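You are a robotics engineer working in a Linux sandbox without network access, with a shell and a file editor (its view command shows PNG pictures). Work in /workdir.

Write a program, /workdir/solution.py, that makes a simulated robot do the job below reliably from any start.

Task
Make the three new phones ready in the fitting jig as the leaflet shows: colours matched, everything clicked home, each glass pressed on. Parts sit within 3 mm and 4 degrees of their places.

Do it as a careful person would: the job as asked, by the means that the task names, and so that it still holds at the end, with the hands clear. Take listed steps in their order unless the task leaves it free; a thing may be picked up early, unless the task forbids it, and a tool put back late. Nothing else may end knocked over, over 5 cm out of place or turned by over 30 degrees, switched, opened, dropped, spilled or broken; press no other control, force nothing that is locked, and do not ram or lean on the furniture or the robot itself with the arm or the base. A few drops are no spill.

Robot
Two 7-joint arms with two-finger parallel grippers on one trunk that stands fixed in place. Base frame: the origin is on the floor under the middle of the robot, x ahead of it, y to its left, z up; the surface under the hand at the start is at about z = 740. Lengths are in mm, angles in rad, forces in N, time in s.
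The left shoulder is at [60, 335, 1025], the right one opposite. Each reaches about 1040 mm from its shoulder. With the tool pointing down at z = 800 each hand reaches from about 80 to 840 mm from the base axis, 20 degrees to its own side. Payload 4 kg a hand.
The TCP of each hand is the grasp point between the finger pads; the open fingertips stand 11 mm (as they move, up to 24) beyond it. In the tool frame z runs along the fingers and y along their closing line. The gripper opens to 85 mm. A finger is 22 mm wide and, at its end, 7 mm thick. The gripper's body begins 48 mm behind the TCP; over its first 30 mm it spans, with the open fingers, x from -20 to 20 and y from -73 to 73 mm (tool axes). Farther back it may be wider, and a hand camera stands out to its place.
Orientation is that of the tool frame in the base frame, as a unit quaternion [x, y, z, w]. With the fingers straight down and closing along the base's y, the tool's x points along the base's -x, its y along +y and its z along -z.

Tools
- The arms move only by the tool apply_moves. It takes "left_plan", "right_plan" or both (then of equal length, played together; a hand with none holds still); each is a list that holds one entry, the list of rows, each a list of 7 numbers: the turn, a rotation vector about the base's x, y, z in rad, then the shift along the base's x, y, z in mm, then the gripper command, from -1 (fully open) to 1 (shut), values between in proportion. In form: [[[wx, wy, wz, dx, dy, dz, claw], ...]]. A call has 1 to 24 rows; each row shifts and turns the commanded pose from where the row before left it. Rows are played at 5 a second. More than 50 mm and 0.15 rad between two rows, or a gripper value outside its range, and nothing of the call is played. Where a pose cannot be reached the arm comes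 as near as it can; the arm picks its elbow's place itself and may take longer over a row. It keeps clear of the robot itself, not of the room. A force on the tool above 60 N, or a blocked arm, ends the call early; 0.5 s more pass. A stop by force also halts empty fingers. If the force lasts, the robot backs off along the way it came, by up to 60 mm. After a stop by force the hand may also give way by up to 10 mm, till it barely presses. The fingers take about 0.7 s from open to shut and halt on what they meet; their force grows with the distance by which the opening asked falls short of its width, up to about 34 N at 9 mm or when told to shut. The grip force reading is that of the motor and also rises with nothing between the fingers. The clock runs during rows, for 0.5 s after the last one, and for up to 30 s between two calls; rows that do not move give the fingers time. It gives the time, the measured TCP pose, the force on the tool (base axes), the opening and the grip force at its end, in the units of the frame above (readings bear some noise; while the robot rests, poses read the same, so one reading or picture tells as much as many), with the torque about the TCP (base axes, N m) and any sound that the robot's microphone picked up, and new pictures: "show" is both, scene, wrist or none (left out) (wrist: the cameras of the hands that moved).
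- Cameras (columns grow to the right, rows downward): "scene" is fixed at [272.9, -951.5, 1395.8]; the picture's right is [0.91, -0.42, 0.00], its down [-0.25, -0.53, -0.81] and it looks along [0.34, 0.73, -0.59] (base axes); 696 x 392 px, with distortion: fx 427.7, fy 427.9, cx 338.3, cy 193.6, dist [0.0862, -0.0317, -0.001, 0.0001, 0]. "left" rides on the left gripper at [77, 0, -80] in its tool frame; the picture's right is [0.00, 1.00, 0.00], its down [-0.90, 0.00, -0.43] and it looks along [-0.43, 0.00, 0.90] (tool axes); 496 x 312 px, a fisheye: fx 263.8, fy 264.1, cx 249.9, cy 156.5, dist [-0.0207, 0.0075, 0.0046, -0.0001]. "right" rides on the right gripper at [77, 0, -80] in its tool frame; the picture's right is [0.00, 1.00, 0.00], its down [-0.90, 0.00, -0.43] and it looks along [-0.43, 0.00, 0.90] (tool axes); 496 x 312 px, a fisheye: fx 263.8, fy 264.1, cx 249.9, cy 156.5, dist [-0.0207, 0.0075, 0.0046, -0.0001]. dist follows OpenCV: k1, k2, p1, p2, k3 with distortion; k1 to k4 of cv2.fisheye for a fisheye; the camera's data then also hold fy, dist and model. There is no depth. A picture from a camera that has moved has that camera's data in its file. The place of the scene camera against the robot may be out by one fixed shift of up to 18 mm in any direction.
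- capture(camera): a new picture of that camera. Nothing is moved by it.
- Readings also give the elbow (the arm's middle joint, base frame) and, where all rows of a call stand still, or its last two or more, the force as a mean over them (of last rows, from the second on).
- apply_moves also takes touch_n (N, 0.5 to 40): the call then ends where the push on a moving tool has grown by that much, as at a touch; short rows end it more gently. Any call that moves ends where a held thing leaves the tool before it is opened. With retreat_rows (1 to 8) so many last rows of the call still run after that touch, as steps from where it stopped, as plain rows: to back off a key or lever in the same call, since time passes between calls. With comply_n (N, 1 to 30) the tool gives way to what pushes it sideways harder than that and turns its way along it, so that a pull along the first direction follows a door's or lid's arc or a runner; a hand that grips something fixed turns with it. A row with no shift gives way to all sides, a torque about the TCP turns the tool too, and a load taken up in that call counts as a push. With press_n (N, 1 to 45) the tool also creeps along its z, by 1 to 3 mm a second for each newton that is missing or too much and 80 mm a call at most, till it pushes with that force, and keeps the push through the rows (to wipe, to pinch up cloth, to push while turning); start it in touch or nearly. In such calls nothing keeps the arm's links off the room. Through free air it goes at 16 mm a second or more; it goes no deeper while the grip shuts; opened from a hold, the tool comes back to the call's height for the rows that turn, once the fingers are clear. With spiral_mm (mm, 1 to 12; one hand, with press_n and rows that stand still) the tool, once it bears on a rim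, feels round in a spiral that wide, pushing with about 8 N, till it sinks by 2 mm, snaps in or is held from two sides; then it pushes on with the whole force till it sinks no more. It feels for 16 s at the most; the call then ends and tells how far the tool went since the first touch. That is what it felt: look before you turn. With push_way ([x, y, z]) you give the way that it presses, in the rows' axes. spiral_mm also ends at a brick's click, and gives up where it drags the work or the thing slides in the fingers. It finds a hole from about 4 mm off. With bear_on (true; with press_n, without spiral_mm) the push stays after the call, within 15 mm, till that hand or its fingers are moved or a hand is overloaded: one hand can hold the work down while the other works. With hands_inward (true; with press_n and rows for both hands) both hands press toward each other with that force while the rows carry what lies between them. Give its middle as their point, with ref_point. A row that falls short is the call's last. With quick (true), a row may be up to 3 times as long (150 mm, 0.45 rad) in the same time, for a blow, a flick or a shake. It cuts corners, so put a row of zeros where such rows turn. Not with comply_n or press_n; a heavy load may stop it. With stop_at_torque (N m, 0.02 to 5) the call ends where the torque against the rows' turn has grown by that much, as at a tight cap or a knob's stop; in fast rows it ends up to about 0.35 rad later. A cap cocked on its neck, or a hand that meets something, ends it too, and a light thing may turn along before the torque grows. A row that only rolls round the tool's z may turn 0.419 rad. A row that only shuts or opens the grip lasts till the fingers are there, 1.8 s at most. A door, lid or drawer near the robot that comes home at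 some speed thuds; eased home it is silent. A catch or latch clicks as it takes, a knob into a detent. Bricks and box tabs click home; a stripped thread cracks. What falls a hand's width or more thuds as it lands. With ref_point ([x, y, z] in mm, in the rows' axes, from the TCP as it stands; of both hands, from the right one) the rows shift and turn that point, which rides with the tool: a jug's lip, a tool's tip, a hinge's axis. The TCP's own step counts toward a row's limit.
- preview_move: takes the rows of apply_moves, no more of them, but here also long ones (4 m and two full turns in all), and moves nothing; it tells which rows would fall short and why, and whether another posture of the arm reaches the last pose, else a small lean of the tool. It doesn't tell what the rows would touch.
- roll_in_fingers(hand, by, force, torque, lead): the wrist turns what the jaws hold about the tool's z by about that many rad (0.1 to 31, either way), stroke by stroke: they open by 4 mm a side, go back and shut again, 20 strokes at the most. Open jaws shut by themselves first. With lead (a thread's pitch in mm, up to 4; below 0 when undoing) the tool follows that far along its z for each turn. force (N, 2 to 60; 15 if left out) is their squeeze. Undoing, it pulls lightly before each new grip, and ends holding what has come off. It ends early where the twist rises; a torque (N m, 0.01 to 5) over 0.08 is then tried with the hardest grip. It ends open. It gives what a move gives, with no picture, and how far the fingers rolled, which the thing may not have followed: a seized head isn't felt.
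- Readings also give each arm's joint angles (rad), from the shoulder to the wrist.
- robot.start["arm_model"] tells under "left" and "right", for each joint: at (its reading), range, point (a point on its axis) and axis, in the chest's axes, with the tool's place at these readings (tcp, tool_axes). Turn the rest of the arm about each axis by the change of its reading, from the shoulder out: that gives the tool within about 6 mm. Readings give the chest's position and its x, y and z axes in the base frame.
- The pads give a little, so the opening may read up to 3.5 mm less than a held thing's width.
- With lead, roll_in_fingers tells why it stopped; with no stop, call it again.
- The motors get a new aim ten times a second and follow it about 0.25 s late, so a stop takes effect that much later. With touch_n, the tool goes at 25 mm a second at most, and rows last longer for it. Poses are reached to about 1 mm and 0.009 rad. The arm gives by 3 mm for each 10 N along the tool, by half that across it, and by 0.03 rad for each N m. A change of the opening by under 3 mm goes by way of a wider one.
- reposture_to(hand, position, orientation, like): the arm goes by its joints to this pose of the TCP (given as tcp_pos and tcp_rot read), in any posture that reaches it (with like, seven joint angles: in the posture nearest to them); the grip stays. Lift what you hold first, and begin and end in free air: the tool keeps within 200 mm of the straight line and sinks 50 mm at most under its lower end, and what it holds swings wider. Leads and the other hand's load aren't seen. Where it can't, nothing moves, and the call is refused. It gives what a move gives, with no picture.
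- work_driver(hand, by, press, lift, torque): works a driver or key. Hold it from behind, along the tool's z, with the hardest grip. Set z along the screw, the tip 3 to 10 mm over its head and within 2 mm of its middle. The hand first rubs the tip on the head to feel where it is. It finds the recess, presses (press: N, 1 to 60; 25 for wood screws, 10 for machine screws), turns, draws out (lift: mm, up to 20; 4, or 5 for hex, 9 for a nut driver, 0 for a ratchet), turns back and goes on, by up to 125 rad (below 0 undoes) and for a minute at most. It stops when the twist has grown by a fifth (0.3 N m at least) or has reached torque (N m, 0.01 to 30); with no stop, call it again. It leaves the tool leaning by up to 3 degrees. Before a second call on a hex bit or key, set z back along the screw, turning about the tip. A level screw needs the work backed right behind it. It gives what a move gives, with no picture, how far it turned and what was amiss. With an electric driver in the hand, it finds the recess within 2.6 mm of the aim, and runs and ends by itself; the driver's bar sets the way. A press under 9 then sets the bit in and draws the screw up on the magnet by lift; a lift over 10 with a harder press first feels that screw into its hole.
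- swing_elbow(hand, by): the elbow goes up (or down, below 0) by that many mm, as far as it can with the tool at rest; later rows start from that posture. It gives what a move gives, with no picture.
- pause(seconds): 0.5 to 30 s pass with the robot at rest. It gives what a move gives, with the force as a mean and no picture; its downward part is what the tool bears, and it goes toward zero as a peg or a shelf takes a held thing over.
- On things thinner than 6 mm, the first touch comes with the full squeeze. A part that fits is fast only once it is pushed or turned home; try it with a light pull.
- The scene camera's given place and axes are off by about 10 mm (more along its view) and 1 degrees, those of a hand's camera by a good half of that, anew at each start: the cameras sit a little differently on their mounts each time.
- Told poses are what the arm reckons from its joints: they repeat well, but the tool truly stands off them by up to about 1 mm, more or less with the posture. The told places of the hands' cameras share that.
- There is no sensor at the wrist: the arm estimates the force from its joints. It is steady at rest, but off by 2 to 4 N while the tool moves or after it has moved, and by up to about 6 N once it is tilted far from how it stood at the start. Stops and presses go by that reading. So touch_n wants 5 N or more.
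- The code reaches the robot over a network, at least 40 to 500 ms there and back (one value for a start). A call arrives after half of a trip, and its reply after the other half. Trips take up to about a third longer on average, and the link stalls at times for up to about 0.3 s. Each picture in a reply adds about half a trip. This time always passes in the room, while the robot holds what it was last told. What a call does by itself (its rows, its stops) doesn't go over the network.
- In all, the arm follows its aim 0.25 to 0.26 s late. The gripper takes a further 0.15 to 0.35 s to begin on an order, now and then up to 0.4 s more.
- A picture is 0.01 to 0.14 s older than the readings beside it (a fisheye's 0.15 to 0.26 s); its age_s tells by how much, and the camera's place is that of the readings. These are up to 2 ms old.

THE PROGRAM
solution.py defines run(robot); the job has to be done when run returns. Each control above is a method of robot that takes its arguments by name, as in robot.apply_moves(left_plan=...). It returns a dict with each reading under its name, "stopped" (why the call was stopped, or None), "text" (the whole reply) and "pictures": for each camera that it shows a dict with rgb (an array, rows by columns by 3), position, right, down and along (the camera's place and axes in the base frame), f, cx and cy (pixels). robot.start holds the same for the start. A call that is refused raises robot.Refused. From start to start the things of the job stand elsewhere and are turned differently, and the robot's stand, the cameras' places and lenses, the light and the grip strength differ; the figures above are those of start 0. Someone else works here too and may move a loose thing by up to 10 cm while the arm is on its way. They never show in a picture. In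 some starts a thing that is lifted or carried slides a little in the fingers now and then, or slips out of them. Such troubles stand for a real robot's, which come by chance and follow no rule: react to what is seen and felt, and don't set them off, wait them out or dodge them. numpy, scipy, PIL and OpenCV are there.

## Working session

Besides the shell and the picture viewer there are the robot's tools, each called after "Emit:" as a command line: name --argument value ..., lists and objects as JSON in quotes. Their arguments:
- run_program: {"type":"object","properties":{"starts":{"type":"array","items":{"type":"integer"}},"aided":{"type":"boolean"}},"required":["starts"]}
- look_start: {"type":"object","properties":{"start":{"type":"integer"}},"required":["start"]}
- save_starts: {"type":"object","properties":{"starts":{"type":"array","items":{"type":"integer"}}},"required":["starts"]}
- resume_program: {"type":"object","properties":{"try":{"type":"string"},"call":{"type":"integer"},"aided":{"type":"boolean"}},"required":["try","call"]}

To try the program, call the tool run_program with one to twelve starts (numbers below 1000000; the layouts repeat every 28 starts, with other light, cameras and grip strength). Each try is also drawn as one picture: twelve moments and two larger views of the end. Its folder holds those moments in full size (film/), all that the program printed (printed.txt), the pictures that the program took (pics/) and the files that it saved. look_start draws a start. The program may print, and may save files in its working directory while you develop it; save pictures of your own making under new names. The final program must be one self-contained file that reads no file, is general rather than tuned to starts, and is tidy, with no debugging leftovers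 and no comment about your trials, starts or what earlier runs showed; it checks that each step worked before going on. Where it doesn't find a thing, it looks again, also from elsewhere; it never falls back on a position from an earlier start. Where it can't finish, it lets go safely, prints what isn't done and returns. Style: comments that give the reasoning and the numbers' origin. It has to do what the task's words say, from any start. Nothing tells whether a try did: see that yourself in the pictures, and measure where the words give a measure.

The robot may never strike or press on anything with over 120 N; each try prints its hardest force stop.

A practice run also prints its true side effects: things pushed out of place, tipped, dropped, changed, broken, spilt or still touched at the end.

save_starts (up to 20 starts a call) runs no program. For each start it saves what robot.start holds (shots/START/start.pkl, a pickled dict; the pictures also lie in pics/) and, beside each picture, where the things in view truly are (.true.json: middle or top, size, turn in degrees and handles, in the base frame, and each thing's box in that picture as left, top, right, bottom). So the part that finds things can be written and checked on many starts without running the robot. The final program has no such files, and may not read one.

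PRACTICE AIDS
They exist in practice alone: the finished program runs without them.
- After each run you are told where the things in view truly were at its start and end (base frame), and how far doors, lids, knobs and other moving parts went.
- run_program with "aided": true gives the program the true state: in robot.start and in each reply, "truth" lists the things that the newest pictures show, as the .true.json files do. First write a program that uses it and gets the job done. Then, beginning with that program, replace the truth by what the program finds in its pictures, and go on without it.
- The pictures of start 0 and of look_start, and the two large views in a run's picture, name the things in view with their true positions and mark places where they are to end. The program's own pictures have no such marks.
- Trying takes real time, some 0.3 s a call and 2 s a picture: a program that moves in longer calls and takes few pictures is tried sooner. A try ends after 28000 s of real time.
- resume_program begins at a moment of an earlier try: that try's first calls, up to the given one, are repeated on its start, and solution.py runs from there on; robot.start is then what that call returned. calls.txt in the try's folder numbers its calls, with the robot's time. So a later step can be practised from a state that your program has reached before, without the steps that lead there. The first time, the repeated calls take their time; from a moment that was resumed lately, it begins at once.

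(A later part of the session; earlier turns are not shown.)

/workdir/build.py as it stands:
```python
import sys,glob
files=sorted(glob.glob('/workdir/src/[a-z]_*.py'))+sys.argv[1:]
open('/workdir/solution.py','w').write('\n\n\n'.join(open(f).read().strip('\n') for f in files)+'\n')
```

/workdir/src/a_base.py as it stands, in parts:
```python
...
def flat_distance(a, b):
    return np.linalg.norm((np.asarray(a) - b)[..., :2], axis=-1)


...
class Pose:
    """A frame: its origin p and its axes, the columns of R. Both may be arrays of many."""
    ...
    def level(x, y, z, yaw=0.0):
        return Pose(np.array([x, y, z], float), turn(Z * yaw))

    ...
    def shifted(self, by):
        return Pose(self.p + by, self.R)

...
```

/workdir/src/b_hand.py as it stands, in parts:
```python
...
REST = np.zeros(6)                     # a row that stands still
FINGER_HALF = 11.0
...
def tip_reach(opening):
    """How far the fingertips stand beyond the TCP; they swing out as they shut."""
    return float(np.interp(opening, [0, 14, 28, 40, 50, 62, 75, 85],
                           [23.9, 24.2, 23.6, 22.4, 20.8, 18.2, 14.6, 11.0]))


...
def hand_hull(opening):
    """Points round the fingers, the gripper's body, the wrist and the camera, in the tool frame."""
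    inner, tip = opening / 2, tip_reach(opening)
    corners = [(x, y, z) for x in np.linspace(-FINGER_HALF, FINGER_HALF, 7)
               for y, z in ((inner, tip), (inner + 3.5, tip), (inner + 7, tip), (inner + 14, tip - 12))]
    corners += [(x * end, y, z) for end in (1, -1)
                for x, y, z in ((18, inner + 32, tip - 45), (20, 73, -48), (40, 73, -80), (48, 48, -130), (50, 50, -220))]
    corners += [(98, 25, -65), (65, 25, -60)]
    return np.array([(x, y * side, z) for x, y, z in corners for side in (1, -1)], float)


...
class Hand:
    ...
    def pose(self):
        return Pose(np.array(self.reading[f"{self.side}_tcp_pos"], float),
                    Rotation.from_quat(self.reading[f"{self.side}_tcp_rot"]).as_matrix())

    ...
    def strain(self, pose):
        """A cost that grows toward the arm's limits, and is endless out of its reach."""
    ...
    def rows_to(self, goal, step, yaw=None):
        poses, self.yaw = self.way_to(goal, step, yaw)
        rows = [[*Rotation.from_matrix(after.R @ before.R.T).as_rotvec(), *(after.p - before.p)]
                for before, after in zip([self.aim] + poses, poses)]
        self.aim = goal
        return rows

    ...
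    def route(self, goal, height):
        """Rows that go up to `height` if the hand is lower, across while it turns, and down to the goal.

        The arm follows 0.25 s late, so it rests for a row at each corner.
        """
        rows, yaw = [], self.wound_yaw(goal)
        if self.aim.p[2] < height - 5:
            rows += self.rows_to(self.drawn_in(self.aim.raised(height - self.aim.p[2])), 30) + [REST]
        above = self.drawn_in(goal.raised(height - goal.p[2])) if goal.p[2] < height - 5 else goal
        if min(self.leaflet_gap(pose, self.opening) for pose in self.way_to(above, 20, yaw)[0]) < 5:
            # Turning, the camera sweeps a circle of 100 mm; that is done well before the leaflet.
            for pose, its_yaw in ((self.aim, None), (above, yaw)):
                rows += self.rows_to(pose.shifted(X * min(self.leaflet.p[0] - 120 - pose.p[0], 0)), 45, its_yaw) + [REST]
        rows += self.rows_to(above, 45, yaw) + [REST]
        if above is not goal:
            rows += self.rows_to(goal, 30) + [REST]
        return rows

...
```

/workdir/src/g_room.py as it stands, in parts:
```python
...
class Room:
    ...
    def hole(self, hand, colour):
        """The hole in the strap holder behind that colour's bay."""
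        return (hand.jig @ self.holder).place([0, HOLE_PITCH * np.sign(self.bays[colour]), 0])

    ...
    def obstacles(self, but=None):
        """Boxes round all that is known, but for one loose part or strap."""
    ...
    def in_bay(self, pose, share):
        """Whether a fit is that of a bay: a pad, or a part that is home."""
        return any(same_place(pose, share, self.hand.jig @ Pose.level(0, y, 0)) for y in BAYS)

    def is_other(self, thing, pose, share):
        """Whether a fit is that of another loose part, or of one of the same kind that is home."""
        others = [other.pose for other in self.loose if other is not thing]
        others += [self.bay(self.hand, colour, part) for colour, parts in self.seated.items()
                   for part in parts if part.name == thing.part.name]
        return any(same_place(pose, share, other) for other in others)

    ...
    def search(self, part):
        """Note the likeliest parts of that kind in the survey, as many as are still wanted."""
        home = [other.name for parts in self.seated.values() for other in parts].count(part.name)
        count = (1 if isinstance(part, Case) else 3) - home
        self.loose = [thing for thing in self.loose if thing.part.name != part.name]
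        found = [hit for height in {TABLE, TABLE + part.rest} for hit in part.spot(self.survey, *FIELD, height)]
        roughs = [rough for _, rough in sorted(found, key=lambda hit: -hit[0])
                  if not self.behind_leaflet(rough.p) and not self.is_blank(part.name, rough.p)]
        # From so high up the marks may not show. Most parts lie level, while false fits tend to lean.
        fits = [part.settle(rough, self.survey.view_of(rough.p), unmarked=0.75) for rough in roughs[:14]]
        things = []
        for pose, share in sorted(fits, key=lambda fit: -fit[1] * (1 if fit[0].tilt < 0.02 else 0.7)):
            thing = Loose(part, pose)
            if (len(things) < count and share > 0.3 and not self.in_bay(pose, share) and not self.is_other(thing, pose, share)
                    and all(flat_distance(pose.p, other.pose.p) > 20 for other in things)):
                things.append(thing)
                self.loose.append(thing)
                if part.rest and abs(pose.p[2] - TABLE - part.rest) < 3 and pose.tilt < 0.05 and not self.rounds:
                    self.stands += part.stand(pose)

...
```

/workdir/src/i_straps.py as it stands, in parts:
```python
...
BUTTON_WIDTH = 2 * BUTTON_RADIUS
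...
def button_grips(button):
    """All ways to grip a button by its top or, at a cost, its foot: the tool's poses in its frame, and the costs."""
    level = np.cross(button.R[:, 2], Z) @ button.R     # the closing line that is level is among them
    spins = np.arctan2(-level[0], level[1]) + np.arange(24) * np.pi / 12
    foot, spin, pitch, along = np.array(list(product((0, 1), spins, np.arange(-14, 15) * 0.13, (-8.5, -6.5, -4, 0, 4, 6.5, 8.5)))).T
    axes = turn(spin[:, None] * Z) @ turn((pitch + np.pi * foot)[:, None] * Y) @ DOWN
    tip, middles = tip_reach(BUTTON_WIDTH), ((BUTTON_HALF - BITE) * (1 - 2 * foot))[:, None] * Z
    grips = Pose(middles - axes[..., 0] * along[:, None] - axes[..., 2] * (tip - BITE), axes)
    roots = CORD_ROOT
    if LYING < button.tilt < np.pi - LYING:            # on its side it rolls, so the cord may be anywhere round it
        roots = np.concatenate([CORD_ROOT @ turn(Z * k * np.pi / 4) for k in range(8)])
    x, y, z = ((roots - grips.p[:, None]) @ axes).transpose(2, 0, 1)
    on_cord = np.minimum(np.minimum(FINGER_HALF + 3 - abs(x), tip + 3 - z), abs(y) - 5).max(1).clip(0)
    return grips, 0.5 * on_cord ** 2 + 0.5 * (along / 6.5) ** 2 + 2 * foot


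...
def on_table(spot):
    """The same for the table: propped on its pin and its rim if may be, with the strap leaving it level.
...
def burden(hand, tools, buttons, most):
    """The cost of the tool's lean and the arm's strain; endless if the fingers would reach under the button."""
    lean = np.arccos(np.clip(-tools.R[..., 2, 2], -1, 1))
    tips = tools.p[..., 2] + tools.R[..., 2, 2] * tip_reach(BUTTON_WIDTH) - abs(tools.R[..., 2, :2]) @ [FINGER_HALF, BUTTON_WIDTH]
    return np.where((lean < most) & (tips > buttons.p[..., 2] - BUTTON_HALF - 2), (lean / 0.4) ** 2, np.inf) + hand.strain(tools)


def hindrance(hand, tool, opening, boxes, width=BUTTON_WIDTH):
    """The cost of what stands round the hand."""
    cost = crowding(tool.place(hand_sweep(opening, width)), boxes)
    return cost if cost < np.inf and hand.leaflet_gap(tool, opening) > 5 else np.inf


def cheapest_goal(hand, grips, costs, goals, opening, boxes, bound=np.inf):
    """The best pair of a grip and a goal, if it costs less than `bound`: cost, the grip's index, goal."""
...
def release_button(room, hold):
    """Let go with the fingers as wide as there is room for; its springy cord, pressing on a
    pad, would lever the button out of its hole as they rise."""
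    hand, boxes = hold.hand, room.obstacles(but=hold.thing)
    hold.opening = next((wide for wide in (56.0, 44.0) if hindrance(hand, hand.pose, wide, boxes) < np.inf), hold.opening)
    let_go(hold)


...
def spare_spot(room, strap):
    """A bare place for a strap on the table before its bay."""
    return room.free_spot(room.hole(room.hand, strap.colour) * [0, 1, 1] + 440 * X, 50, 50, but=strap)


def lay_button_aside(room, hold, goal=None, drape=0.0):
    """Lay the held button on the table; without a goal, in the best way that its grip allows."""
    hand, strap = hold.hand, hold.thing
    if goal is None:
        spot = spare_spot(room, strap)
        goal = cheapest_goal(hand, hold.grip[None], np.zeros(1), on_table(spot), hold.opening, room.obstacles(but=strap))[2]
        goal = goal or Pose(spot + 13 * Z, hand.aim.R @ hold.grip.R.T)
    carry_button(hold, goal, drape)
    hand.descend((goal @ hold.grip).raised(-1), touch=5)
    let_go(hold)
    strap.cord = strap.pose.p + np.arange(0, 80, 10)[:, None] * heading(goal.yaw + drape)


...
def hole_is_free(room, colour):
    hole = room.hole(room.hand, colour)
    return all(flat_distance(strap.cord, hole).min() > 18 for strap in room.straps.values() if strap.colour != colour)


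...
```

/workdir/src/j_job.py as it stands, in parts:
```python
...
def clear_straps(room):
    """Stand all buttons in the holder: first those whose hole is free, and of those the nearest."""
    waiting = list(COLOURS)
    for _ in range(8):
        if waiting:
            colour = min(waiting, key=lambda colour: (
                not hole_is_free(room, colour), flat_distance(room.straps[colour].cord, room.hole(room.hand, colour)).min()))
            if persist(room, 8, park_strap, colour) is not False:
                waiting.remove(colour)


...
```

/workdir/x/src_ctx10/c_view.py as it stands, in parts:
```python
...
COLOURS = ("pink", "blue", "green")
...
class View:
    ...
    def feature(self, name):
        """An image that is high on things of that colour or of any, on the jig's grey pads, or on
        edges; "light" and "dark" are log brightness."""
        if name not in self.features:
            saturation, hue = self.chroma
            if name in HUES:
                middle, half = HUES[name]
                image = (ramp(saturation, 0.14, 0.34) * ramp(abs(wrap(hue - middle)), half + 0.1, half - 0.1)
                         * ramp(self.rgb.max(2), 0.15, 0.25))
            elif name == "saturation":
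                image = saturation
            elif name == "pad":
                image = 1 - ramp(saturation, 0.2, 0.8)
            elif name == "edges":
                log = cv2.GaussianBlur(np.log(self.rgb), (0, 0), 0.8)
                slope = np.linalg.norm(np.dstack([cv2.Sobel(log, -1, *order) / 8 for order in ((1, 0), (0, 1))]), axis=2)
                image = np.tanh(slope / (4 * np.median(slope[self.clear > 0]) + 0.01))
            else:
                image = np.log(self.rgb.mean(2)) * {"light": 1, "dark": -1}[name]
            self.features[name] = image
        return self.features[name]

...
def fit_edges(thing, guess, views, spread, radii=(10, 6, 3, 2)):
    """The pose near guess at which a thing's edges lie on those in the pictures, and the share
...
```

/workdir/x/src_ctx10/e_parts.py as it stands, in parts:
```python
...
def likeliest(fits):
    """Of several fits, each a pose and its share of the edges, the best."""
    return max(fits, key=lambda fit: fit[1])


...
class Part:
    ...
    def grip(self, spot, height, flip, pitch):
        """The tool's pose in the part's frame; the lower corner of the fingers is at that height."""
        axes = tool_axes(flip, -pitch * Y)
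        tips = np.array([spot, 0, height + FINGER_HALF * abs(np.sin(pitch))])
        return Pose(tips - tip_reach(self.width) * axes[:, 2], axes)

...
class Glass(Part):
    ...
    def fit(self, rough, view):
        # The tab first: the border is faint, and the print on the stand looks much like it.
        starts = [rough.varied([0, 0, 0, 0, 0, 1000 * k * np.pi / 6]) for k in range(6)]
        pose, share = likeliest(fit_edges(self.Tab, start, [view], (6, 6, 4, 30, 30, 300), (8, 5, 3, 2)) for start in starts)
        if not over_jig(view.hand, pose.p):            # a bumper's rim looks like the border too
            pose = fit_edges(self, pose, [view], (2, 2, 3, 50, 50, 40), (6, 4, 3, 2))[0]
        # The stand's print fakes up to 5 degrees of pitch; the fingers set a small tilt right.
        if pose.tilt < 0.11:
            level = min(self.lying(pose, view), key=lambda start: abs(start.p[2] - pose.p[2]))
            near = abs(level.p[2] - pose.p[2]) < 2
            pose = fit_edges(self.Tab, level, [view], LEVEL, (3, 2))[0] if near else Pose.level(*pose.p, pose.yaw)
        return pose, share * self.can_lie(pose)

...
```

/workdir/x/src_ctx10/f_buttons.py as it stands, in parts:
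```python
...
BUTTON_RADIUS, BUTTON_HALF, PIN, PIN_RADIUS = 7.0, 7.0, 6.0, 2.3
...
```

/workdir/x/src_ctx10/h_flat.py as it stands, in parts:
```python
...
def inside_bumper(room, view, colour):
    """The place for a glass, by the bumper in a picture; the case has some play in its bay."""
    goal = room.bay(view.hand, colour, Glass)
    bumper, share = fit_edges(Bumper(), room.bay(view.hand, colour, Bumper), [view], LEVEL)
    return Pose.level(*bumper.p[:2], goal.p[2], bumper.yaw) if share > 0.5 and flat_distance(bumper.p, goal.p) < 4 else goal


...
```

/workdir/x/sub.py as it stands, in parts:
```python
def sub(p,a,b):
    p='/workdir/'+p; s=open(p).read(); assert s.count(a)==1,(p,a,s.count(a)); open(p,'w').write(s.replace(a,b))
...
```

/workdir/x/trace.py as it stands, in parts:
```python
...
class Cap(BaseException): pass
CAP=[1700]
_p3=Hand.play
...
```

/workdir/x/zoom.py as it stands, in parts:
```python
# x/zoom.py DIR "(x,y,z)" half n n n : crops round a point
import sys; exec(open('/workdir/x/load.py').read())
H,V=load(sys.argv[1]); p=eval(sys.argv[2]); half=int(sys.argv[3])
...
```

```bash
cd /workdir && python3 - <<'EOF'
import sys; sys.path.insert(0,'/workdir/x')
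from sub import *
sub('src/b_hand.py','''    corners += [(x * end, y, z) for end in (1, -1)
                for x, y, z in ((18, inner + 32, tip - 45), (20, 73, -48), (40, 73, -80), (48, 48, -130), (50, 50, -220))]
''','''    body = (18, inner + 32, tip - 45), (20, 73, -48), (40, 73, -80), (48, 48, -130), (50, 50, -220)
    corners += [(x * end, y, z) for end in (1, -1) for x, y, z in body]
''')
sub('src/b_hand.py','''                rows += self.rows_to(pose.shifted(X * min(self.leaflet.p[0] - 120 - pose.p[0], 0)), 45, its_yaw) + [REST]
''','''                back = min(self.leaflet.p[0] - 120 - pose.p[0], 0)
                rows += self.rows_to(pose.shifted(back * X), 45, its_yaw) + [REST]
''')
sub('src/c_view.py','''                slope = np.linalg.norm(np.dstack([cv2.Sobel(log, -1, *order) / 8 for order in ((1, 0), (0, 1))]), axis=2)
''','''                slope = np.linalg.norm(np.dstack([cv2.Sobel(log, -1, 1, 0), cv2.Sobel(log, -1, 0, 1)]), axis=2) / 8
''')
sub('src/e_parts.py','''        pose, share = likeliest(fit_edges(self.Tab, start, [view], (6, 6, 4, 30, 30, 300), (8, 5, 3, 2)) for start in starts)
''','''        pose, share = likeliest(fit_edges(self.Tab, start, [view], (6, 6, 4, 30, 30, 300), (8, 5, 3, 2))
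                                for start in starts)
''')
sub('src/g_room.py','''            if (len(things) < count and share > 0.3 and not self.in_bay(pose, share) and not self.is_other(thing, pose, share)
                    and all(''','''            if (len(things) < count and share > 0.3
                    and not self.in_bay(pose, share) and not self.is_other(thing, pose, share)
                    and all(''')
sub('src/h_flat.py','''    return Pose.level(*bumper.p[:2], goal.p[2], bumper.yaw) if share > 0.5 and flat_distance(bumper.p, goal.p) < 4 else goal
''','''    seen = share > 0.5 and flat_distance(bumper.p, goal.p) < 4
    return Pose.level(*bumper.p[:2], goal.p[2], bumper.yaw) if seen else goal
''')
sub('src/i_straps.py','''    foot, spin, pitch, along = np.array(list(product((0, 1), spins, np.arange(-14, 15) * 0.13, (-8.5, -6.5, -4, 0, 4, 6.5, 8.5)))).T
''','''    pitches, along_pads = np.arange(-14, 15) * 0.13, (-8.5, -6.5, -4, 0, 4, 6.5, 8.5)
    foot, spin, pitch, along = np.array(list(product((0, 1), spins, pitches, along_pads))).T
''')
sub('src/i_straps.py','''    lean = np.arccos(np.clip(-tools.R[..., 2, 2], -1, 1))
    tips = tools.p[..., 2] + tools.R[..., 2, 2] * tip_reach(BUTTON_WIDTH) - abs(tools.R[..., 2, :2]) @ [FINGER_HALF, BUTTON_WIDTH]
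    return np.where((lean < most) & (tips > buttons.p[..., 2] - BUTTON_HALF - 2), (lean / 0.4) ** 2, np.inf) + hand.strain(tools)
''','''    up = tools.R[..., 2, :]
    lean = np.arccos(np.clip(-up[..., 2], -1, 1))
    tips = tools.p[..., 2] + up[..., 2] * tip_reach(BUTTON_WIDTH) - abs(up[..., :2]) @ [FINGER_HALF, BUTTON_WIDTH]
    fine = (lean < most) & (tips > buttons.p[..., 2] - BUTTON_HALF - 2)
    return np.where(fine, (lean / 0.4) ** 2, np.inf) + hand.strain(tools)
''')
sub('src/i_straps.py','''    hold.opening = next((wide for wide in (56.0, 44.0) if hindrance(hand, hand.pose, wide, boxes) < np.inf), hold.opening)
''','''    hold.opening = max([wide for wide in (44.0, 56.0) if hindrance(hand, hand.pose, wide, boxes) < np.inf],
                       default=hold.opening)
''')
sub('src/i_straps.py','''        spot = spare_spot(room, strap)
        goal = cheapest_goal(hand, hold.grip[None], np.zeros(1), on_table(spot), hold.opening, room.obstacles(but=strap))[2]
''','''        spot, boxes = spare_spot(room, strap), room.obstacles(but=strap)
        goal = cheapest_goal(hand, hold.grip[None], np.zeros(1), on_table(spot), hold.opening, boxes)[2]
''')
sub('src/j_job.py','''    waiting = list(COLOURS)
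    for _ in range(8):
        if waiting:
            colour = min(waiting, key=lambda colour: (
                not hole_is_free(room, colour), flat_distance(room.straps[colour].cord, room.hole(room.hand, colour)).min()))
''','''    def rank(colour):
        way = flat_distance(room.straps[colour].cord, room.hole(room.hand, colour)).min()
        return not hole_is_free(room, colour), way

    waiting = list(COLOURS)
    for _ in range(8):
        if waiting:
            colour = min(waiting, key=rank)
''')
EOF
python3 build.py && awk 'length>120 {print FILENAME": "FNR": "length": "$0}' src/*.py; cat x/mock.py | head -70; cat t22.py
```

```text
# a robot that echoes its commands, for catching slips of the pen offline
class Mock:
    Refused=type('Refused',(Exception,),{})
    def __init__(self,H,V): self.H,self.V=H,V; self.r={**H['left'].reading,'text':'','stopped':None}; self.pic=V[-1].picture; self.n=0
    def apply_moves(self,**k):
        for s in('left','right'):
            if s+'_plan' in k:
                p=np.array(self.r[s+'_tcp_pos'],float); R=Rotation.from_quat(self.r[s+'_tcp_rot'])
                for row in k[s+'_plan'][0]:
                    assert np.linalg.norm(row[:3])<=0.15 and np.linalg.norm(row[3:6])<=50,row
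                    p=p+row[3:6]; R=Rotation.from_rotvec(row[:3])*R
                self.r={**self.r,s+'_tcp_pos':p,s+'_tcp_rot':R.as_quat(),s+'_gripper_width':(1-row[6])*42.5}
                h=self.H[s]; w=h.wrist(Pose(p,R.as_matrix()))
                q=list(self.r[s+'_joint angles']); q[6]=np.pi-h.sign*(h.yaw-h.bearing(p)); self.r[s+'_joint angles']=q
                print('   move',s,p,'lean %.2f yaw %.2f'%(angle_between(R.as_matrix()[:,2],-Z),h.yaw),'wrist',np.round(w,2).tolist(),{a:b for a,b in k.items() if 'plan' not in a})
        return self.r
    def capture(self,camera): return {**self.r,'pictures':{camera:self.pic}}
def mocked(d):
    H,V=load(d); room=room_of(H,V); m=Mock(H,V)
    for h in room.hands: h.robot=m; h.reading=m.r; h.ear=room.ear; h.resync()
    return room,V,m
exec(open('x/load.py').read()); exec(open('x/mock.py').read())
for d in ('runs/021_start75','runs/021_start57','runs/021_start62'):
    room,V,m=mocked(d); room.note_straps()
    print(d,'leaflet',room.hand.leaflet.p,[(c,snag(room,s),[h.side for h in takers(room,s)]) for c,s in room.straps.items()])
    for c,s in room.straps.items():
        if snag(room,s) is None: continue
        t=min((t for v in V[:24] for t in v.truth if t['name']=='strap button'),key=lambda t:flat_distance(s.cord,t['centre']).min())
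        k=min((k for k in range(len(V)-2) if all('views_round' in v.by for v in V[k:k+3]) and flat_distance(V[k+2].camera.p,t['centre'])<90))
        s.pose,sc=find_button(V[k:k+3],c,np.array(t['centre'],float),75); print(c,t['centre'],s.pose.p,sc)
        s.cord=np.concatenate([s.pose.p[None],*(p for _,p in room.strap_patches(Survey(V[k:k+3]),c,s.pose.p,(100,100))[:2])]); print('snag',snag(room,s),room.hand.leaflet.local(s.cord)[:,0].max())
        plan=plan_button(room,c,lambda hand:in_holder(room,hand,c)) or plan_button(room,c,lambda hand:on_table(spare_spot(room,s)))
        if plan is None: print('no plan'); continue
        h=room.use(plan[0].hand); h.travel(plan[0].tool,CARRY); lift_strap(room,plan[0]); release_button(room,plan[0]); print(plan[0].opening)
        break
room.seated['pink']=list(parts_for('pink')); m.pic=V[-1].picture
review_glass(room,'pink'); print(faults(room)); mend_joints(room,'pink')
room.search(Bumper()); th=room.loose[-1]; room.hand.reading=m.r; look_aside(th,room.hand.look())
```

```bash
cd /workdir && timeout 500 python3 t32.py
```

```text
24 blue [772.  115.5 748. ] t72 l op28 pick 10 tipz 11.4 put 40 gt 43 gy -180 top(0.0 -0.7) cordz -0.0 cord 0 tw 0.1/1.1 0.3s
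        then [440.  -40.  751.1] r op28 pick 29 tipz 0.1 put 15 gt 0 gy 0 top(0.0 0.0) cordz 0.0 cord 0 tw 1.0/0.2 0.4s
28 blue [765.5 113.5 747.8] t85 l op28 pick 12 tipz 12.4 put 54 gt 43 gy -45 top(0.5 0.5) cordz 0.0 cord 0 tw 0.0/0.9 0.5s
        then [440.  -40.  751.1] r op28 pick 29 tipz 0.1 put 15 gt 0 gy 0 top(0.0 0.0) cordz 0.0 cord 0 tw 0.1/0.2 0.6s
49 pink [409.7 109.2 747.6] t84 l op28 pick 9 tipz 10.8 put 32 gt 43 gy -180 top(0.0 -0.7) cordz -0.0 cord 1 tw 0.1/1.2 0.4s
        then [440.   60.  751.1] r op28 pick 22 tipz 0.3 put 22 gt 0 gy -15 top(0.0 0.0) cordz 0.0 cord 0 tw 0.7/0.3 0.4s
53 pink [763.4  45.3 748.2] t71 l op21 pick 18 tipz 11.4 put 40 gt 43 gy -23 top(0.0 0.7) cordz 0.3 cord 4 tw 0.3/0.3 0.5s
        then [440.   60.  751.1] r op28 pick 16 tipz 3.7 put 30 gt 0 gy -30 top(0.0 0.0) cordz 0.0 cord 0 tw 0.3/0.5 0.8s
60 pink [475.   99.8 747.2] t90 l op28 pick 8 tipz 11.4 put 40 gt 43 gy -180 top(0.0 -0.7) cordz -0.0 cord 0 tw 0.0/1.0 0.6s
        then [440.   60.  751.1] r op28 pick 22 tipz 0.3 put 22 gt 0 gy -15 top(0.0 0.0) cordz 0.0 cord 0 tw 0.7/0.3 0.5s
72 pink [765.   29.1 747.9] t97 l op21 pick 16 tipz -12.0 put 4 gt 90 gy -135 top(0.7 -0.7) cordz 0.5 cord 3 tw 0.0/0.1 0.5s
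        then [440.  60. 747.] none 1.2s
79 pink [504.8  70.9 747.7] t93 l op28 pick 4 tipz 12.0 put 47 gt 43 gy 144 top(0.0 0.7) cordz -0.5 cord 0 tw 0.0/0.4 0.5s
        then [440.   60.  751.1] l op28 pick 21 tipz 0.3 put 22 gt 0 gy 0 top(0.0 0.0) cordz 0.0 cord 0 tw 0.8/0.3 0.6s
99 green [653.1 251.2 747.2] t86 l op28 pick 4 tipz 11.4 put 42 gt 43 gy -157 top(0.0 -0.7) cordz -0.3 cord 0 tw 0.0/1.0 0.4s
        then [ 440.  -120.   751.1] r op28 pick 21 tipz 0.3 put 22 gt 0 gy 0 top(0.0 0.0) cordz 0.0 cord 0 tw 0.9/0.4 0.6s
103 green [ 439.4 -125.5  747.2] t94 r op28 pick 4 tipz 12.0 put 48 gt 43 gy 144 top(0.0 -0.7) cordz 0.5 cord 5 tw 0.1/0.7 0.3s
        then [ 440.  -120.   751.1] r op28 pick 22 tipz 3.7 put 30 gt 0 gy -15 top(0.0 0.0) cordz 0.0 cord 0 tw 0.5/0.6 0.4s
111 green [ 757.  -124.2  757.5] t91 r op28 pick 6 tipz 7.9 put 54 gt 43 gy 22 top(-0.5 0.5) cordz 0.3 cord 0 tw 0.1/0.6 0.6s
        then [ 440.  -120.   751.1] r op28 pick 22 tipz 2.7 put 22 gt 0 gy -15 top(0.0 0.0) cordz 0.0 cord 0 tw 0.9/0.4 0.6s
115 green [ 440.5 -122.7  747.2] t94 r op28 pick 5 tipz 12.0 put 49 gt 43 gy -11 top(0.0 0.7) cordz 0.2 cord 0 tw 0.1/0.9 0.7s
        then [ 440.  -120.   751.1] r op28 pick 21 tipz 2.7 put 22 gt 0 gy -15 top(0.0 0.0) cordz 0.0 cord 0 tw 0.3/0.4 0.6s
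135 green [ 753.6 -132.   757. ] t92 r op28 pick 12 tipz 12.6 put 15 gt 90 gy -0 top(0.0 1.0) cordz -0.0 cord 0 tw 0.2/0.5 0.5s
        then [ 440. -120.  747.] none 0.8s
31 blue [ 577.1 -292.6  748.8] t48 r op28 pick 11 tipz 5.9 put 37 gt 0 gy 15 top(0.0 0.0) cordz 0.0 cord 0 tw 0.1/0.7 0.3s
```

```bash
cd /workdir && sed -i 's/^CAP=\[1700\]/CAP=[2700]/' x/trace.py && python3 build.py x/dev.py x/trace.py && python3 -c "
import ast;ast.parse(open('/workdir/solution.py').read())"; du -sh runs; df -h /workdir | tail -1
```

```text
5.2G	runs
/dev/vda        252G  6.7G   75G   9% /
```

Emit:
run_program --starts '[20,21,22,23,24,25,26,27]'

```text
start 20: the program ran to its end; ended at 1305 s after 635 calls; force stops 0; side effects: none; picture: runs/030_start20/film.png
truly, at the start (base frame, mm): compact case middle [463.0, 97.0, 743.0], turned -96.0 degrees; screen glass middle [744.0, -302.0, 757.0], turned -162.0 degrees; compact case middle [483.0, 310.0, 743.0], turned -98.0 degrees; screen glass middle [692.0, -442.0, 757.0], turned 121.0 degrees; compact case middle [554.0, 185.0, 743.0], turned -90.0 degrees; screen glass middle [758.0, -579.0, 754.0], turned 12.0 degrees; compact phone middle [712.0, 273.0, 755.0], turned -90.0 degrees; front bumper middle [527.0, -336.0, 754.0], turned -89.0 degrees; strap button middle [591.0, 66.0, 748.0], turned 127.0 degrees; compact phone middle [712.0, 185.0, 755.0], turned -90.0 degrees; front bumper middle [528.0, -426.0, 754.0], turned -89.0 degrees; strap button middle [665.0, -282.0, 748.0], turned 56.0 degrees; compact phone middle [712.0, 97.0, 755.0], turned -90.0 degrees; front bumper middle [528.0, -516.0, 754.0], turned -89.0 degrees; strap button middle [549.0, 243.0, 750.0], turned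 16.0 degrees; hand strap middle [580.0, 251.0, 745.0]
truly, at the end (base frame, mm): compact case middle [580.0, -15.0, 755.0], turned -90.0 degrees; screen glass middle [572.0, -15.0, 771.0], turned -91.0 degrees; compact case middle [579.0, -115.0, 755.0], turned -90.0 degrees; screen glass middle [573.0, -114.0, 771.0], turned 90.0 degrees; compact case middle [580.0, -215.0, 755.0], turned -90.0 degrees; screen glass middle [573.0, -215.0, 771.0], turned -91.0 degrees; compact phone middle [572.0, -215.0, 758.0], turned -90.0 degrees; front bumper middle [572.0, -15.0, 762.0], turned 90.0 degrees; strap button middle [644.0, -4.0, 763.0], turned -105.0 degrees; compact phone middle [572.0, -115.0, 758.0], turned -90.0 degrees; front bumper middle [572.0, -115.0, 762.0], turned 90.0 degrees; strap button middle [644.0, -103.0, 763.0], turned -96.0 degrees; compact phone middle [572.0, -15.0, 758.0], turned -90.0 degrees; front bumper middle [572.0, -215.0, 762.0], turned -90.0 degrees; strap button middle [644.0, -203.0, 763.0], turned -70.0 degrees; bumper rest middle [528.0, -426.0, 745.0], turned -89.0 degrees

start 21: the program ran to its end; ended at 1171 s after 590 calls; force stops 0; side effects: none; picture: runs/030_start21/film.png
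truly, at the start (base frame, mm): compact case middle [519.0, 83.0, 743.0], turned -83.0 degrees; screen glass middle [705.0, -337.0, 757.0], turned -109.0 degrees; compact case middle [448.0, 283.0, 743.0], turned -87.0 degrees; screen glass middle [792.0, -444.0, 755.0], turned -111.0 degrees; compact case middle [535.0, 187.0, 743.0], turned -93.0 degrees; screen glass middle [690.0, -590.0, 755.0], turned 17.0 degrees; compact phone middle [712.0, 273.0, 755.0], turned -90.0 degrees; front bumper middle [448.0, -343.0, 754.0], turned -98.0 degrees; strap button middle [756.0, -107.0, 750.0], turned -142.0 degrees; compact phone middle [712.0, 185.0, 755.0], turned -90.0 degrees; front bumper middle [435.0, -432.0, 754.0], turned -98.0 degrees; strap button middle [446.0, -127.0, 748.0], turned -18.0 degrees; compact phone middle [712.0, 97.0, 755.0], turned -90.0 degrees; front bumper middle [422.0, -521.0, 754.0], turned -98.0 degrees; strap button middle [512.0, 214.0, 752.0], turned 114.0 degrees; hand strap middle [490.0, -126.0, 752.0]
truly, at the end (base frame, mm): compact case middle [580.0, -15.0, 755.0], turned -90.0 degrees; screen glass middle [572.0, -15.0, 771.0], turned 90.0 degrees; compact case middle [579.0, -114.0, 755.0], turned -90.0 degrees; screen glass middle [571.0, -115.0, 771.0], turned 90.0 degrees; compact case middle [580.0, -215.0, 755.0], turned -90.0 degrees; screen glass middle [572.0, -215.0, 771.0], turned -89.0 degrees; compact phone middle [572.0, -215.0, 758.0], turned -90.0 degrees; front bumper middle [573.0, -15.0, 762.0], turned 90.0 degrees; strap button middle [644.0, -2.0, 763.0], turned -79.0 degrees; compact phone middle [572.0, -114.0, 758.0], turned -90.0 degrees; front bumper middle [572.0, -114.0, 762.0], turned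 90.0 degrees; strap button middle [644.0, -102.0, 763.0], turned -75.0 degrees; compact phone middle [573.0, -15.0, 758.0], turned -90.0 degrees; front bumper middle [572.0, -215.0, 762.0], turned -89.0 degrees; strap button middle [644.0, -202.0, 763.0], turned -77.0 degrees; bumper rest middle [435.0, -432.0, 745.0], turned -98.0 degrees

start 22: the program ran to its end; ended at 2315 s after 905 calls; force stops 0; side effects: none; picture: runs/030_start22/film.png
truly, at the start (base frame, mm): compact case middle [584.0, 153.0, 743.0], turned -92.0 degrees; screen glass middle [749.0, -269.0, 757.0], turned -88.0 degrees; compact case middle [551.0, 336.0, 743.0], turned -76.0 degrees; screen glass middle [752.0, -349.0, 757.0], turned -88.0 degrees; compact case middle [604.0, 235.0, 743.0], turned -90.0 degrees; screen glass middle [844.0, -476.0, 753.0], turned -36.0 degrees; compact phone middle [771.0, 320.0, 755.0], turned -93.0 degrees; front bumper middle [495.0, -279.0, 754.0], turned -78.0 degrees; strap button middle [591.0, 106.0, 750.0], turned 125.0 degrees; compact phone middle [766.0, 232.0, 755.0], turned -93.0 degrees; front bumper middle [513.0, -367.0, 754.0], turned -78.0 degrees; strap button middle [740.0, -190.0, 754.0], turned 52.0 degrees; compact phone middle [760.0, 145.0, 755.0], turned -93.0 degrees; front bumper middle [531.0, -455.0, 754.0], turned -78.0 degrees; strap button middle [665.0, 291.0, 750.0], turned 169.0 degrees; hand strap middle [677.0, 246.0, 748.0]
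truly, at the end (base frame, mm): compact case middle [630.0, 35.0, 755.0], turned -90.0 degrees; screen glass middle [622.0, 36.0, 771.0], turned 90.0 degrees; compact case middle [628.0, -65.0, 755.0], turned -90.0 degrees; screen glass middle [621.0, -64.0, 771.0], turned 90.0 degrees; compact case middle [630.0, -165.0, 755.0], turned -90.0 degrees; screen glass middle [844.0, -476.0, 753.0], turned -36.0 degrees; compact phone middle [623.0, -165.0, 758.0], turned -90.0 degrees; front bumper middle [622.0, 35.0, 762.0], turned 90.0 degrees; strap button middle [694.0, 48.0, 763.0], turned -99.0 degrees; compact phone middle [621.0, -65.0, 758.0], turned -90.0 degrees; front bumper middle [621.0, -65.0, 762.0], turned -90.0 degrees; strap button middle [693.0, -53.0, 763.0], turned -59.0 degrees; compact phone middle [622.0, 35.0, 758.0], turned -90.0 degrees; front bumper middle [623.0, -165.0, 762.0], turned -90.0 degrees; strap button middle [695.0, -153.0, 763.0], turned -87.0 degrees; bumper rest middle [513.0, -367.0, 745.0], turned -78.0 degrees

start 23: the program ran to its end; ended at 1096 s after 557 calls; force stops 0; side effects: none; picture: runs/030_start23/film.png
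truly, at the start (base frame, mm): compact case middle [554.0, 93.0, 743.0], turned -88.0 degrees; screen glass middle [751.0, -549.0, 757.0], turned -157.0 degrees; compact case middle [499.0, 310.0, 743.0], turned -107.0 degrees; screen glass middle [715.0, -434.0, 757.0], turned -89.0 degrees; compact case middle [513.0, 192.0, 743.0], turned -98.0 degrees; screen glass middle [599.0, -622.0, 749.0], turned 108.0 degrees; compact phone middle [716.0, 309.0, 755.0], turned -91.0 degrees; front bumper middle [436.0, -342.0, 754.0], turned -87.0 degrees; strap button middle [664.0, -77.0, 750.0], turned -17.0 degrees; compact phone middle [714.0, 221.0, 755.0], turned -91.0 degrees; front bumper middle [441.0, -432.0, 754.0], turned -87.0 degrees; strap button middle [414.0, -69.0, 750.0], turned -13.0 degrees; compact phone middle [713.0, 133.0, 755.0], turned -91.0 degrees; front bumper middle [446.0, -522.0, 754.0], turned -87.0 degrees; strap button middle [553.0, 123.0, 752.0], turned -120.0 degrees; hand strap middle [594.0, 92.0, 747.0]
truly, at the end (base frame, mm): compact case middle [579.0, -15.0, 755.0], turned -90.0 degrees; screen glass middle [573.0, -116.0, 771.0], turned 90.0 degrees; compact case middle [580.0, -115.0, 755.0], turned -90.0 degrees; screen glass middle [572.0, -14.0, 771.0], turned 90.0 degrees; compact case middle [579.0, -215.0, 755.0], turned -90.0 degrees; screen glass middle [572.0, -215.0, 771.0], turned 90.0 degrees; compact phone middle [572.0, -215.0, 758.0], turned -90.0 degrees; front bumper middle [572.0, -15.0, 762.0], turned 90.0 degrees; strap button middle [644.0, -3.0, 763.0], turned -86.0 degrees; compact phone middle [573.0, -115.0, 758.0], turned -90.0 degrees; front bumper middle [573.0, -115.0, 762.0], turned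 -90.0 degrees; strap button middle [645.0, -103.0, 763.0], turned -103.0 degrees; compact phone middle [572.0, -15.0, 758.0], turned -90.0 degrees; front bumper middle [572.0, -215.0, 762.0], turned -90.0 degrees; strap button middle [644.0, -203.0, 763.0], turned -107.0 degrees; bumper rest middle [441.0, -432.0, 745.0], turned -87.0 degrees

start 24: the program ran to its end; ended at 1063 s after 549 calls; force stops 0; side effects: none; picture: runs/030_start24/film.png
truly, at the start (base frame, mm): compact case middle [550.0, 139.0, 743.0], turned -89.0 degrees; screen glass middle [759.0, -323.0, 757.0], turned -93.0 degrees; compact case middle [553.0, 342.0, 743.0], turned -102.0 degrees; screen glass middle [756.0, -403.0, 757.0], turned -93.0 degrees; compact case middle [617.0, 238.0, 743.0], turned -91.0 degrees; screen glass middle [802.0, -562.0, 754.0], turned 63.0 degrees; compact phone middle [768.0, 326.0, 755.0], turned -91.0 degrees; front bumper middle [544.0, -312.0, 754.0], turned -101.0 degrees; strap button middle [491.0, -46.0, 750.0], turned 96.0 degrees; compact phone middle [768.0, 238.0, 755.0], turned -91.0 degrees; front bumper middle [528.0, -401.0, 754.0], turned -101.0 degrees; strap button middle [752.0, -247.0, 750.0], turned 81.0 degrees; compact phone middle [767.0, 150.0, 755.0], turned -91.0 degrees; front bumper middle [511.0, -489.0, 754.0], turned -101.0 degrees; strap button middle [521.0, -142.0, 750.0], turned -49.0 degrees; hand strap middle [561.0, -108.0, 755.0]
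truly, at the end (base frame, mm): compact case middle [629.0, 35.0, 755.0], turned -90.0 degrees; screen glass middle [621.0, 34.0, 771.0], turned 90.0 degrees; compact case middle [630.0, -65.0, 755.0], turned -90.0 degrees; screen glass middle [622.0, -65.0, 771.0], turned 90.0 degrees; compact case middle [628.0, -165.0, 755.0], turned -90.0 degrees; screen glass middle [620.0, -165.0, 771.0], turned -91.0 degrees; compact phone middle [621.0, -165.0, 758.0], turned -90.0 degrees; front bumper middle [622.0, 35.0, 762.0], turned 90.0 degrees; strap button middle [694.0, 47.0, 763.0], turned -99.0 degrees; compact phone middle [623.0, -65.0, 758.0], turned -90.0 degrees; front bumper middle [623.0, -65.0, 762.0], turned 90.0 degrees; strap button middle [694.0, -53.0, 763.0], turned -77.0 degrees; compact phone middle [622.0, 35.0, 758.0], turned -90.0 degrees; front bumper middle [621.0, -165.0, 762.0], turned 90.0 degrees; strap button middle [693.0, -153.0, 763.0], turned -79.0 degrees; bumper rest middle [528.0, -401.0, 745.0], turned -101.0 degrees

start 25: the program ran to its end; ended at 1167 s after 625 calls; force stops 0; side effects: none; picture: runs/030_start25/film.png
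truly, at the start (base frame, mm): compact case middle [542.0, 94.0, 743.0], turned -87.0 degrees; screen glass middle [589.0, -594.0, 749.0], turned 108.0 degrees; compact case middle [553.0, 308.0, 743.0], turned -75.0 degrees; screen glass middle [800.0, -401.0, 754.0], turned 167.0 degrees; compact case middle [514.0, 190.0, 743.0], turned -86.0 degrees; screen glass middle [760.0, -555.0, 755.0], turned 156.0 degrees; compact phone middle [712.0, 285.0, 755.0], turned -92.0 degrees; front bumper middle [535.0, -315.0, 754.0], turned -91.0 degrees; strap button middle [525.0, 84.0, 752.0], turned -38.0 degrees; compact phone middle [709.0, 197.0, 755.0], turned -92.0 degrees; front bumper middle [534.0, -405.0, 754.0], turned -91.0 degrees; strap button middle [476.0, -86.0, 748.0], turned 9.0 degrees; compact phone middle [706.0, 109.0, 755.0], turned -92.0 degrees; front bumper middle [533.0, -495.0, 754.0], turned -91.0 degrees; strap button middle [776.0, -245.0, 750.0], turned 70.0 degrees; hand strap middle [565.0, 75.0, 748.0]
truly, at the end (base frame, mm): compact case middle [579.0, -15.0, 755.0], turned -90.0 degrees; screen glass middle [572.0, -215.0, 771.0], turned -90.0 degrees; compact case middle [580.0, -115.0, 755.0], turned -90.0 degrees; screen glass middle [572.0, -14.0, 771.0], turned 90.0 degrees; compact case middle [580.0, -215.0, 755.0], turned -90.0 degrees; screen glass middle [572.0, -115.0, 771.0], turned 90.0 degrees; compact phone middle [572.0, -215.0, 758.0], turned -90.0 degrees; front bumper middle [572.0, -15.0, 762.0], turned 90.0 degrees; strap button middle [643.0, -3.0, 763.0], turned -100.0 degrees; compact phone middle [572.0, -115.0, 758.0], turned -90.0 degrees; front bumper middle [572.0, -115.0, 762.0], turned 90.0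 degrees; strap button middle [644.0, -103.0, 763.0], turned -83.0 degrees; compact phone middle [572.0, -15.0, 758.0], turned -90.0 degrees; front bumper middle [572.0, -215.0, 762.0], turned -90.0 degrees; strap button middle [644.0, -202.0, 763.0], turned -77.0 degrees; bumper rest middle [534.0, -405.0, 745.0], turned -91.0 degrees

start 26: the program ran to its end; ended at 1493 s after 815 calls; force stops 0; side effects: none; picture: runs/030_start26/film.png
truly, at the start (base frame, mm): compact case middle [603.0, 158.0, 743.0], turned -87.0 degrees; screen glass middle [765.0, -289.0, 757.0], turned -89.0 degrees; compact case middle [594.0, 336.0, 743.0], turned -97.0 degrees; screen glass middle [853.0, -393.0, 755.0], turned -87.0 degrees; compact case middle [545.0, 248.0, 743.0], turned 91.0 degrees; screen glass middle [774.0, -499.0, 755.0], turned 95.0 degrees; compact phone middle [768.0, 371.0, 755.0], turned -91.0 degrees; front bumper middle [585.0, -290.0, 754.0], turned -86.0 degrees; strap button middle [522.0, 116.0, 747.0], turned -31.0 degrees; compact phone middle [766.0, 283.0, 755.0], turned -91.0 degrees; front bumper middle [591.0, -380.0, 754.0], turned -86.0 degrees; strap button middle [537.0, -222.0, 748.0], turned -17.0 degrees; compact phone middle [765.0, 195.0, 755.0], turned -91.0 degrees; front bumper middle [597.0, -470.0, 754.0], turned -86.0 degrees; strap button middle [776.0, -98.0, 747.0], turned 169.0 degrees; hand strap middle [530.0, -224.0, 753.0]
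truly, at the end (base frame, mm): compact case middle [630.0, 35.0, 755.0], turned -90.0 degrees; screen glass middle [623.0, 35.0, 771.0], turned 90.0 degrees; compact case middle [629.0, -65.0, 755.0], turned -89.0 degrees; screen glass middle [622.0, -65.0, 771.0], turned -89.0 degrees; compact case middle [630.0, -165.0, 755.0], turned -90.0 degrees; screen glass middle [623.0, -165.0, 771.0], turned -90.0 degrees; compact phone middle [623.0, -165.0, 758.0], turned -90.0 degrees; front bumper middle [623.0, 35.0, 762.0], turned 89.0 degrees; strap button middle [695.0, 46.0, 763.0], turned -102.0 degrees; compact phone middle [621.0, -65.0, 758.0], turned -90.0 degrees; front bumper middle [621.0, -65.0, 762.0], turned 91.0 degrees; strap button middle [693.0, -52.0, 763.0], turned -82.0 degrees; compact phone middle [623.0, 35.0, 758.0], turned -90.0 degrees; front bumper middle [623.0, -165.0, 762.0], turned -90.0 degrees; strap button middle [695.0, -153.0, 763.0], turned -95.0 degrees; bumper rest middle [591.0, -380.0, 745.0], turned -86.0 degrees

start 27: the program ran to its end; ended at 1162 s after 592 calls; force stops 0; side effects: none; picture: runs/030_start27/film.png
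truly, at the start (base frame, mm): compact case middle [588.0, 191.0, 743.0], turned -86.0 degrees; screen glass middle [767.0, -199.0, 757.0], turned 125.0 degrees; compact case middle [504.0, 384.0, 743.0], turned -80.0 degrees; screen glass middle [750.0, -321.0, 757.0], turned -92.0 degrees; compact case middle [604.0, 285.0, 743.0], turned -90.0 degrees; screen glass middle [810.0, -467.0, 755.0], turned -146.0 degrees; compact phone middle [764.0, 376.0, 755.0], turned -92.0 degrees; front bumper middle [518.0, -252.0, 754.0], turned -74.0 degrees; strap button middle [479.0, -19.0, 750.0], turned 170.0 degrees; compact phone middle [762.0, 288.0, 755.0], turned -92.0 degrees; front bumper middle [542.0, -338.0, 754.0], turned -74.0 degrees; strap button middle [504.0, -86.0, 750.0], turned -40.0 degrees; compact phone middle [759.0, 200.0, 755.0], turned -92.0 degrees; front bumper middle [566.0, -425.0, 754.0], turned -74.0 degrees; strap button middle [810.0, 60.0, 748.0], turned 87.0 degrees; hand strap middle [470.0, -69.0, 744.0]
truly, at the end (base frame, mm): compact case middle [630.0, 86.0, 755.0], turned -90.0 degrees; screen glass middle [623.0, 85.0, 771.0], turned 90.0 degrees; compact case middle [630.0, -15.0, 755.0], turned -90.0 degrees; screen glass middle [622.0, -14.0, 771.0], turned 90.0 degrees; compact case middle [629.0, -115.0, 755.0], turned -90.0 degrees; screen glass middle [622.0, -115.0, 771.0], turned 90.0 degrees; compact phone middle [621.0, -115.0, 758.0], turned -90.0 degrees; front bumper middle [622.0, 86.0, 762.0], turned 90.0 degrees; strap button middle [694.0, 98.0, 763.0], turned -102.0 degrees; compact phone middle [622.0, -15.0, 758.0], turned -90.0 degrees; front bumper middle [622.0, -15.0, 762.0], turned -90.0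 degrees; strap button middle [694.0, -2.0, 763.0], turned -89.0 degrees; compact phone middle [622.0, 86.0, 758.0], turned -90.0 degrees; front bumper middle [621.0, -115.0, 762.0], turned -90.0 degrees; strap button middle [693.0, -103.0, 763.0], turned -104.0 degrees; bumper rest middle [542.0, -338.0, 745.0], turned -74.0 degrees
```

```bash
cd /workdir; for s in 20 21 22 23 24 25 26 27; do echo "#### $s"; grep -v "stops so far" runs/030_start$s/log.txt | grep "Setback\|CRASH\|CAPPED\|END\|cord plan\|no plan\|Not done\|All three\|out of reach\|untangle [a-z]* t [0-9][0-9][0-9]" | cut -c1-200; done
```

```text
#### 20
Setback: the fingers met something over the blue strap's button.
Setback: the fingers met something over the blue strap's button.
   cord plan right [ 687.6 -224.   775.9] y-120.0 t180.0
All three phones are ready.
END t 1304.7 pics 152 wall 2231 cpu 96
#### 21
All three phones are ready.
END t 1171.3 pics 136 wall 2134 cpu 86
#### 22
Setback: the left hand was stopped on its way (stopped in row 8 (left hand): the held thing left the tool; the commanded pose is now the measured one).
      >> r t 1016.3 [ 838.4 -476.1  798.9] ['right hand out of reach, approached as far as the arm can: row 2 (row 2: joint 4 at its end (1 is at the shoulder); short by 2.0 mm and 0.07 rad)']
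Setback: the right hand fell short of its goal.
      >> r t 1037.0 [ 837.1 -476.2  799.3] ['right hand out of reach, approached as far as the arm can: row 2 (row 2: joint 4 at its end (1 is at the shoulder); short by 1.0 mm and 0.052 rad)']
Setback: the right hand fell short of its goal.
      >> r t 1174.3 [ 837.5 -476.3  797.6] ['right hand out of reach, approached as far as the arm can: row 2 (row 2: joint 4 at its end (1 is at the shoulder); short by 2.0 mm and 0.07 rad)']
Setback: the right hand fell short of its goal.
      >> r t 1196.4 [ 837.3 -475.5  797.9] ['right hand out of reach, approached as far as the arm can: row 2 (row 2: joint 4 at its end (1 is at the shoulder); short by 2.0 mm and 0.07 rad)']
Setback: the right hand fell short of its goal.
      >> r t 1331.8 [ 837.4 -475.6  799. ] ['right hand out of reach, approached as far as the arm can: row 2 (row 2: joint 4 at its end (1 is at the shoulder); short by 2.0 mm and 0.07 rad)']
Setback: the right hand fell short of its goal.
      >> r t 1354.0 [ 837.3 -475.4  798.9] ['right hand out of reach, approached as far as the arm can: row 2 (row 2: joint 4 at its end (1 is at the shoulder); short by 2.0 mm and 0.07 rad)']
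Setback: the right hand fell short of its goal.
Setback: the glass is not where it was.
      >> r t 1556.5 [ 837.8 -476.6  798.4] ['right hand out of reach, approached as far as the arm can: row 2 (row 2: joint 4 at its end (1 is at the shoulder); short by 2.0 mm and 0.07 rad)']
Setback: the right hand fell short of its goal.
      >> r t 1765.3 [ 838.2 -475.7  798.5] ['right hand out of reach, approached as far as the arm can: row 2 (row 2: joint 4 at its end (1 is at the shoulder); short by 2.0 mm and 0.07 rad)']
Setback: the right hand fell short of its goal.
      >> r t 1895.1 [ 838.2 -475.4  798.3] ['right hand out of reach, approached as far as the arm can: row 2 (row 2: joint 4 at its end (1 is at the shoulder); short by 2.0 mm and 0.07 rad)']
Setback: the right hand fell short of its goal.
      >> r t 1916.5 [ 837.6 -475.9  799. ] ['right hand out of reach, approached as far as the arm can: row 2 (row 2: joint 4 at its end (1 is at the shoulder); short by 2.0 mm and 0.07 rad)']
Setback: the right hand fell short of its goal.
Setback: the glass is not where it was.
      >> r t 2116.7 [ 837.1 -476.1  798.3] ['right hand out of reach, approached as far as the arm can: row 2 (row 2: joint 4 at its end (1 is at the shoulder); short by 2.0 mm and 0.07 rad)']
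Setback: the right hand fell short of its goal.
      >> r t 2138.4 [ 838.  -476.1  798.5] ['right hand out of reach, approached as far as the arm can: row 2 (row 2: joint 4 at its end (1 is at the shoulder); short by 2.0 mm and 0.07 rad)']
Setback: the right hand fell short of its goal.
      >> r t 2270.6 [ 837.8 -476.1  799. ] ['right hand out of reach, approached as far as the arm can: row 2 (row 2: joint 4 at its end (1 is at the shoulder); short by 2.0 mm and 0.07 rad)']
Setback: the right hand fell short of its goal.
      >> r t 2292.8 [ 838.1 -475.7  798.1] ['right hand out of reach, approached as far as the arm can: row 2 (row 2: joint 4 at its end (1 is at the shoulder); short by 1.0 mm and 0.07 rad)']
Setback: the right hand fell short of its goal.
Not done: the glass of the green bay is not fitted.
END t 2314.5 pics 249 wall 4039 cpu 625
#### 23
All three phones are ready.
END t 1095.8 pics 132 wall 1942 cpu 85
#### 24
All three phones are ready.
END t 1062.7 pics 129 wall 1932 cpu 84
#### 25
Setback: the right hand was stopped on its way (stopped in row 6 (right hand): the held thing left the tool; the commanded pose is now the measured one).
Setback: the right hand was stopped on its way (stopped in row 4 (right hand): the held thing left the tool; the commanded pose is now the measured one).
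All three phones are ready.
END t 1167.2 pics 141 wall 2072 cpu 88
#### 26
Setback: the blue strap's button has slipped out.
   no plan
   cord plan right [780.3 -51.9 767.9] y180.0 t165.7
Setback: the blue strap's button has slipped out.
   no plan
Setback: the right hand was stopped on its way (stopped in row 8 (right hand): the held thing left the tool; the commanded pose is now the measured one).
   no plan
Setback: the right hand was stopped on its way (stopped in row 7 (right hand): the held thing left the tool; the commanded pose is now the measured one).
All three phones are ready.
END t 1493.1 pics 178 wall 3068 cpu 106
#### 27
All three phones are ready.
END t 1162.2 pics 133 wall 2055 cpu 84
```

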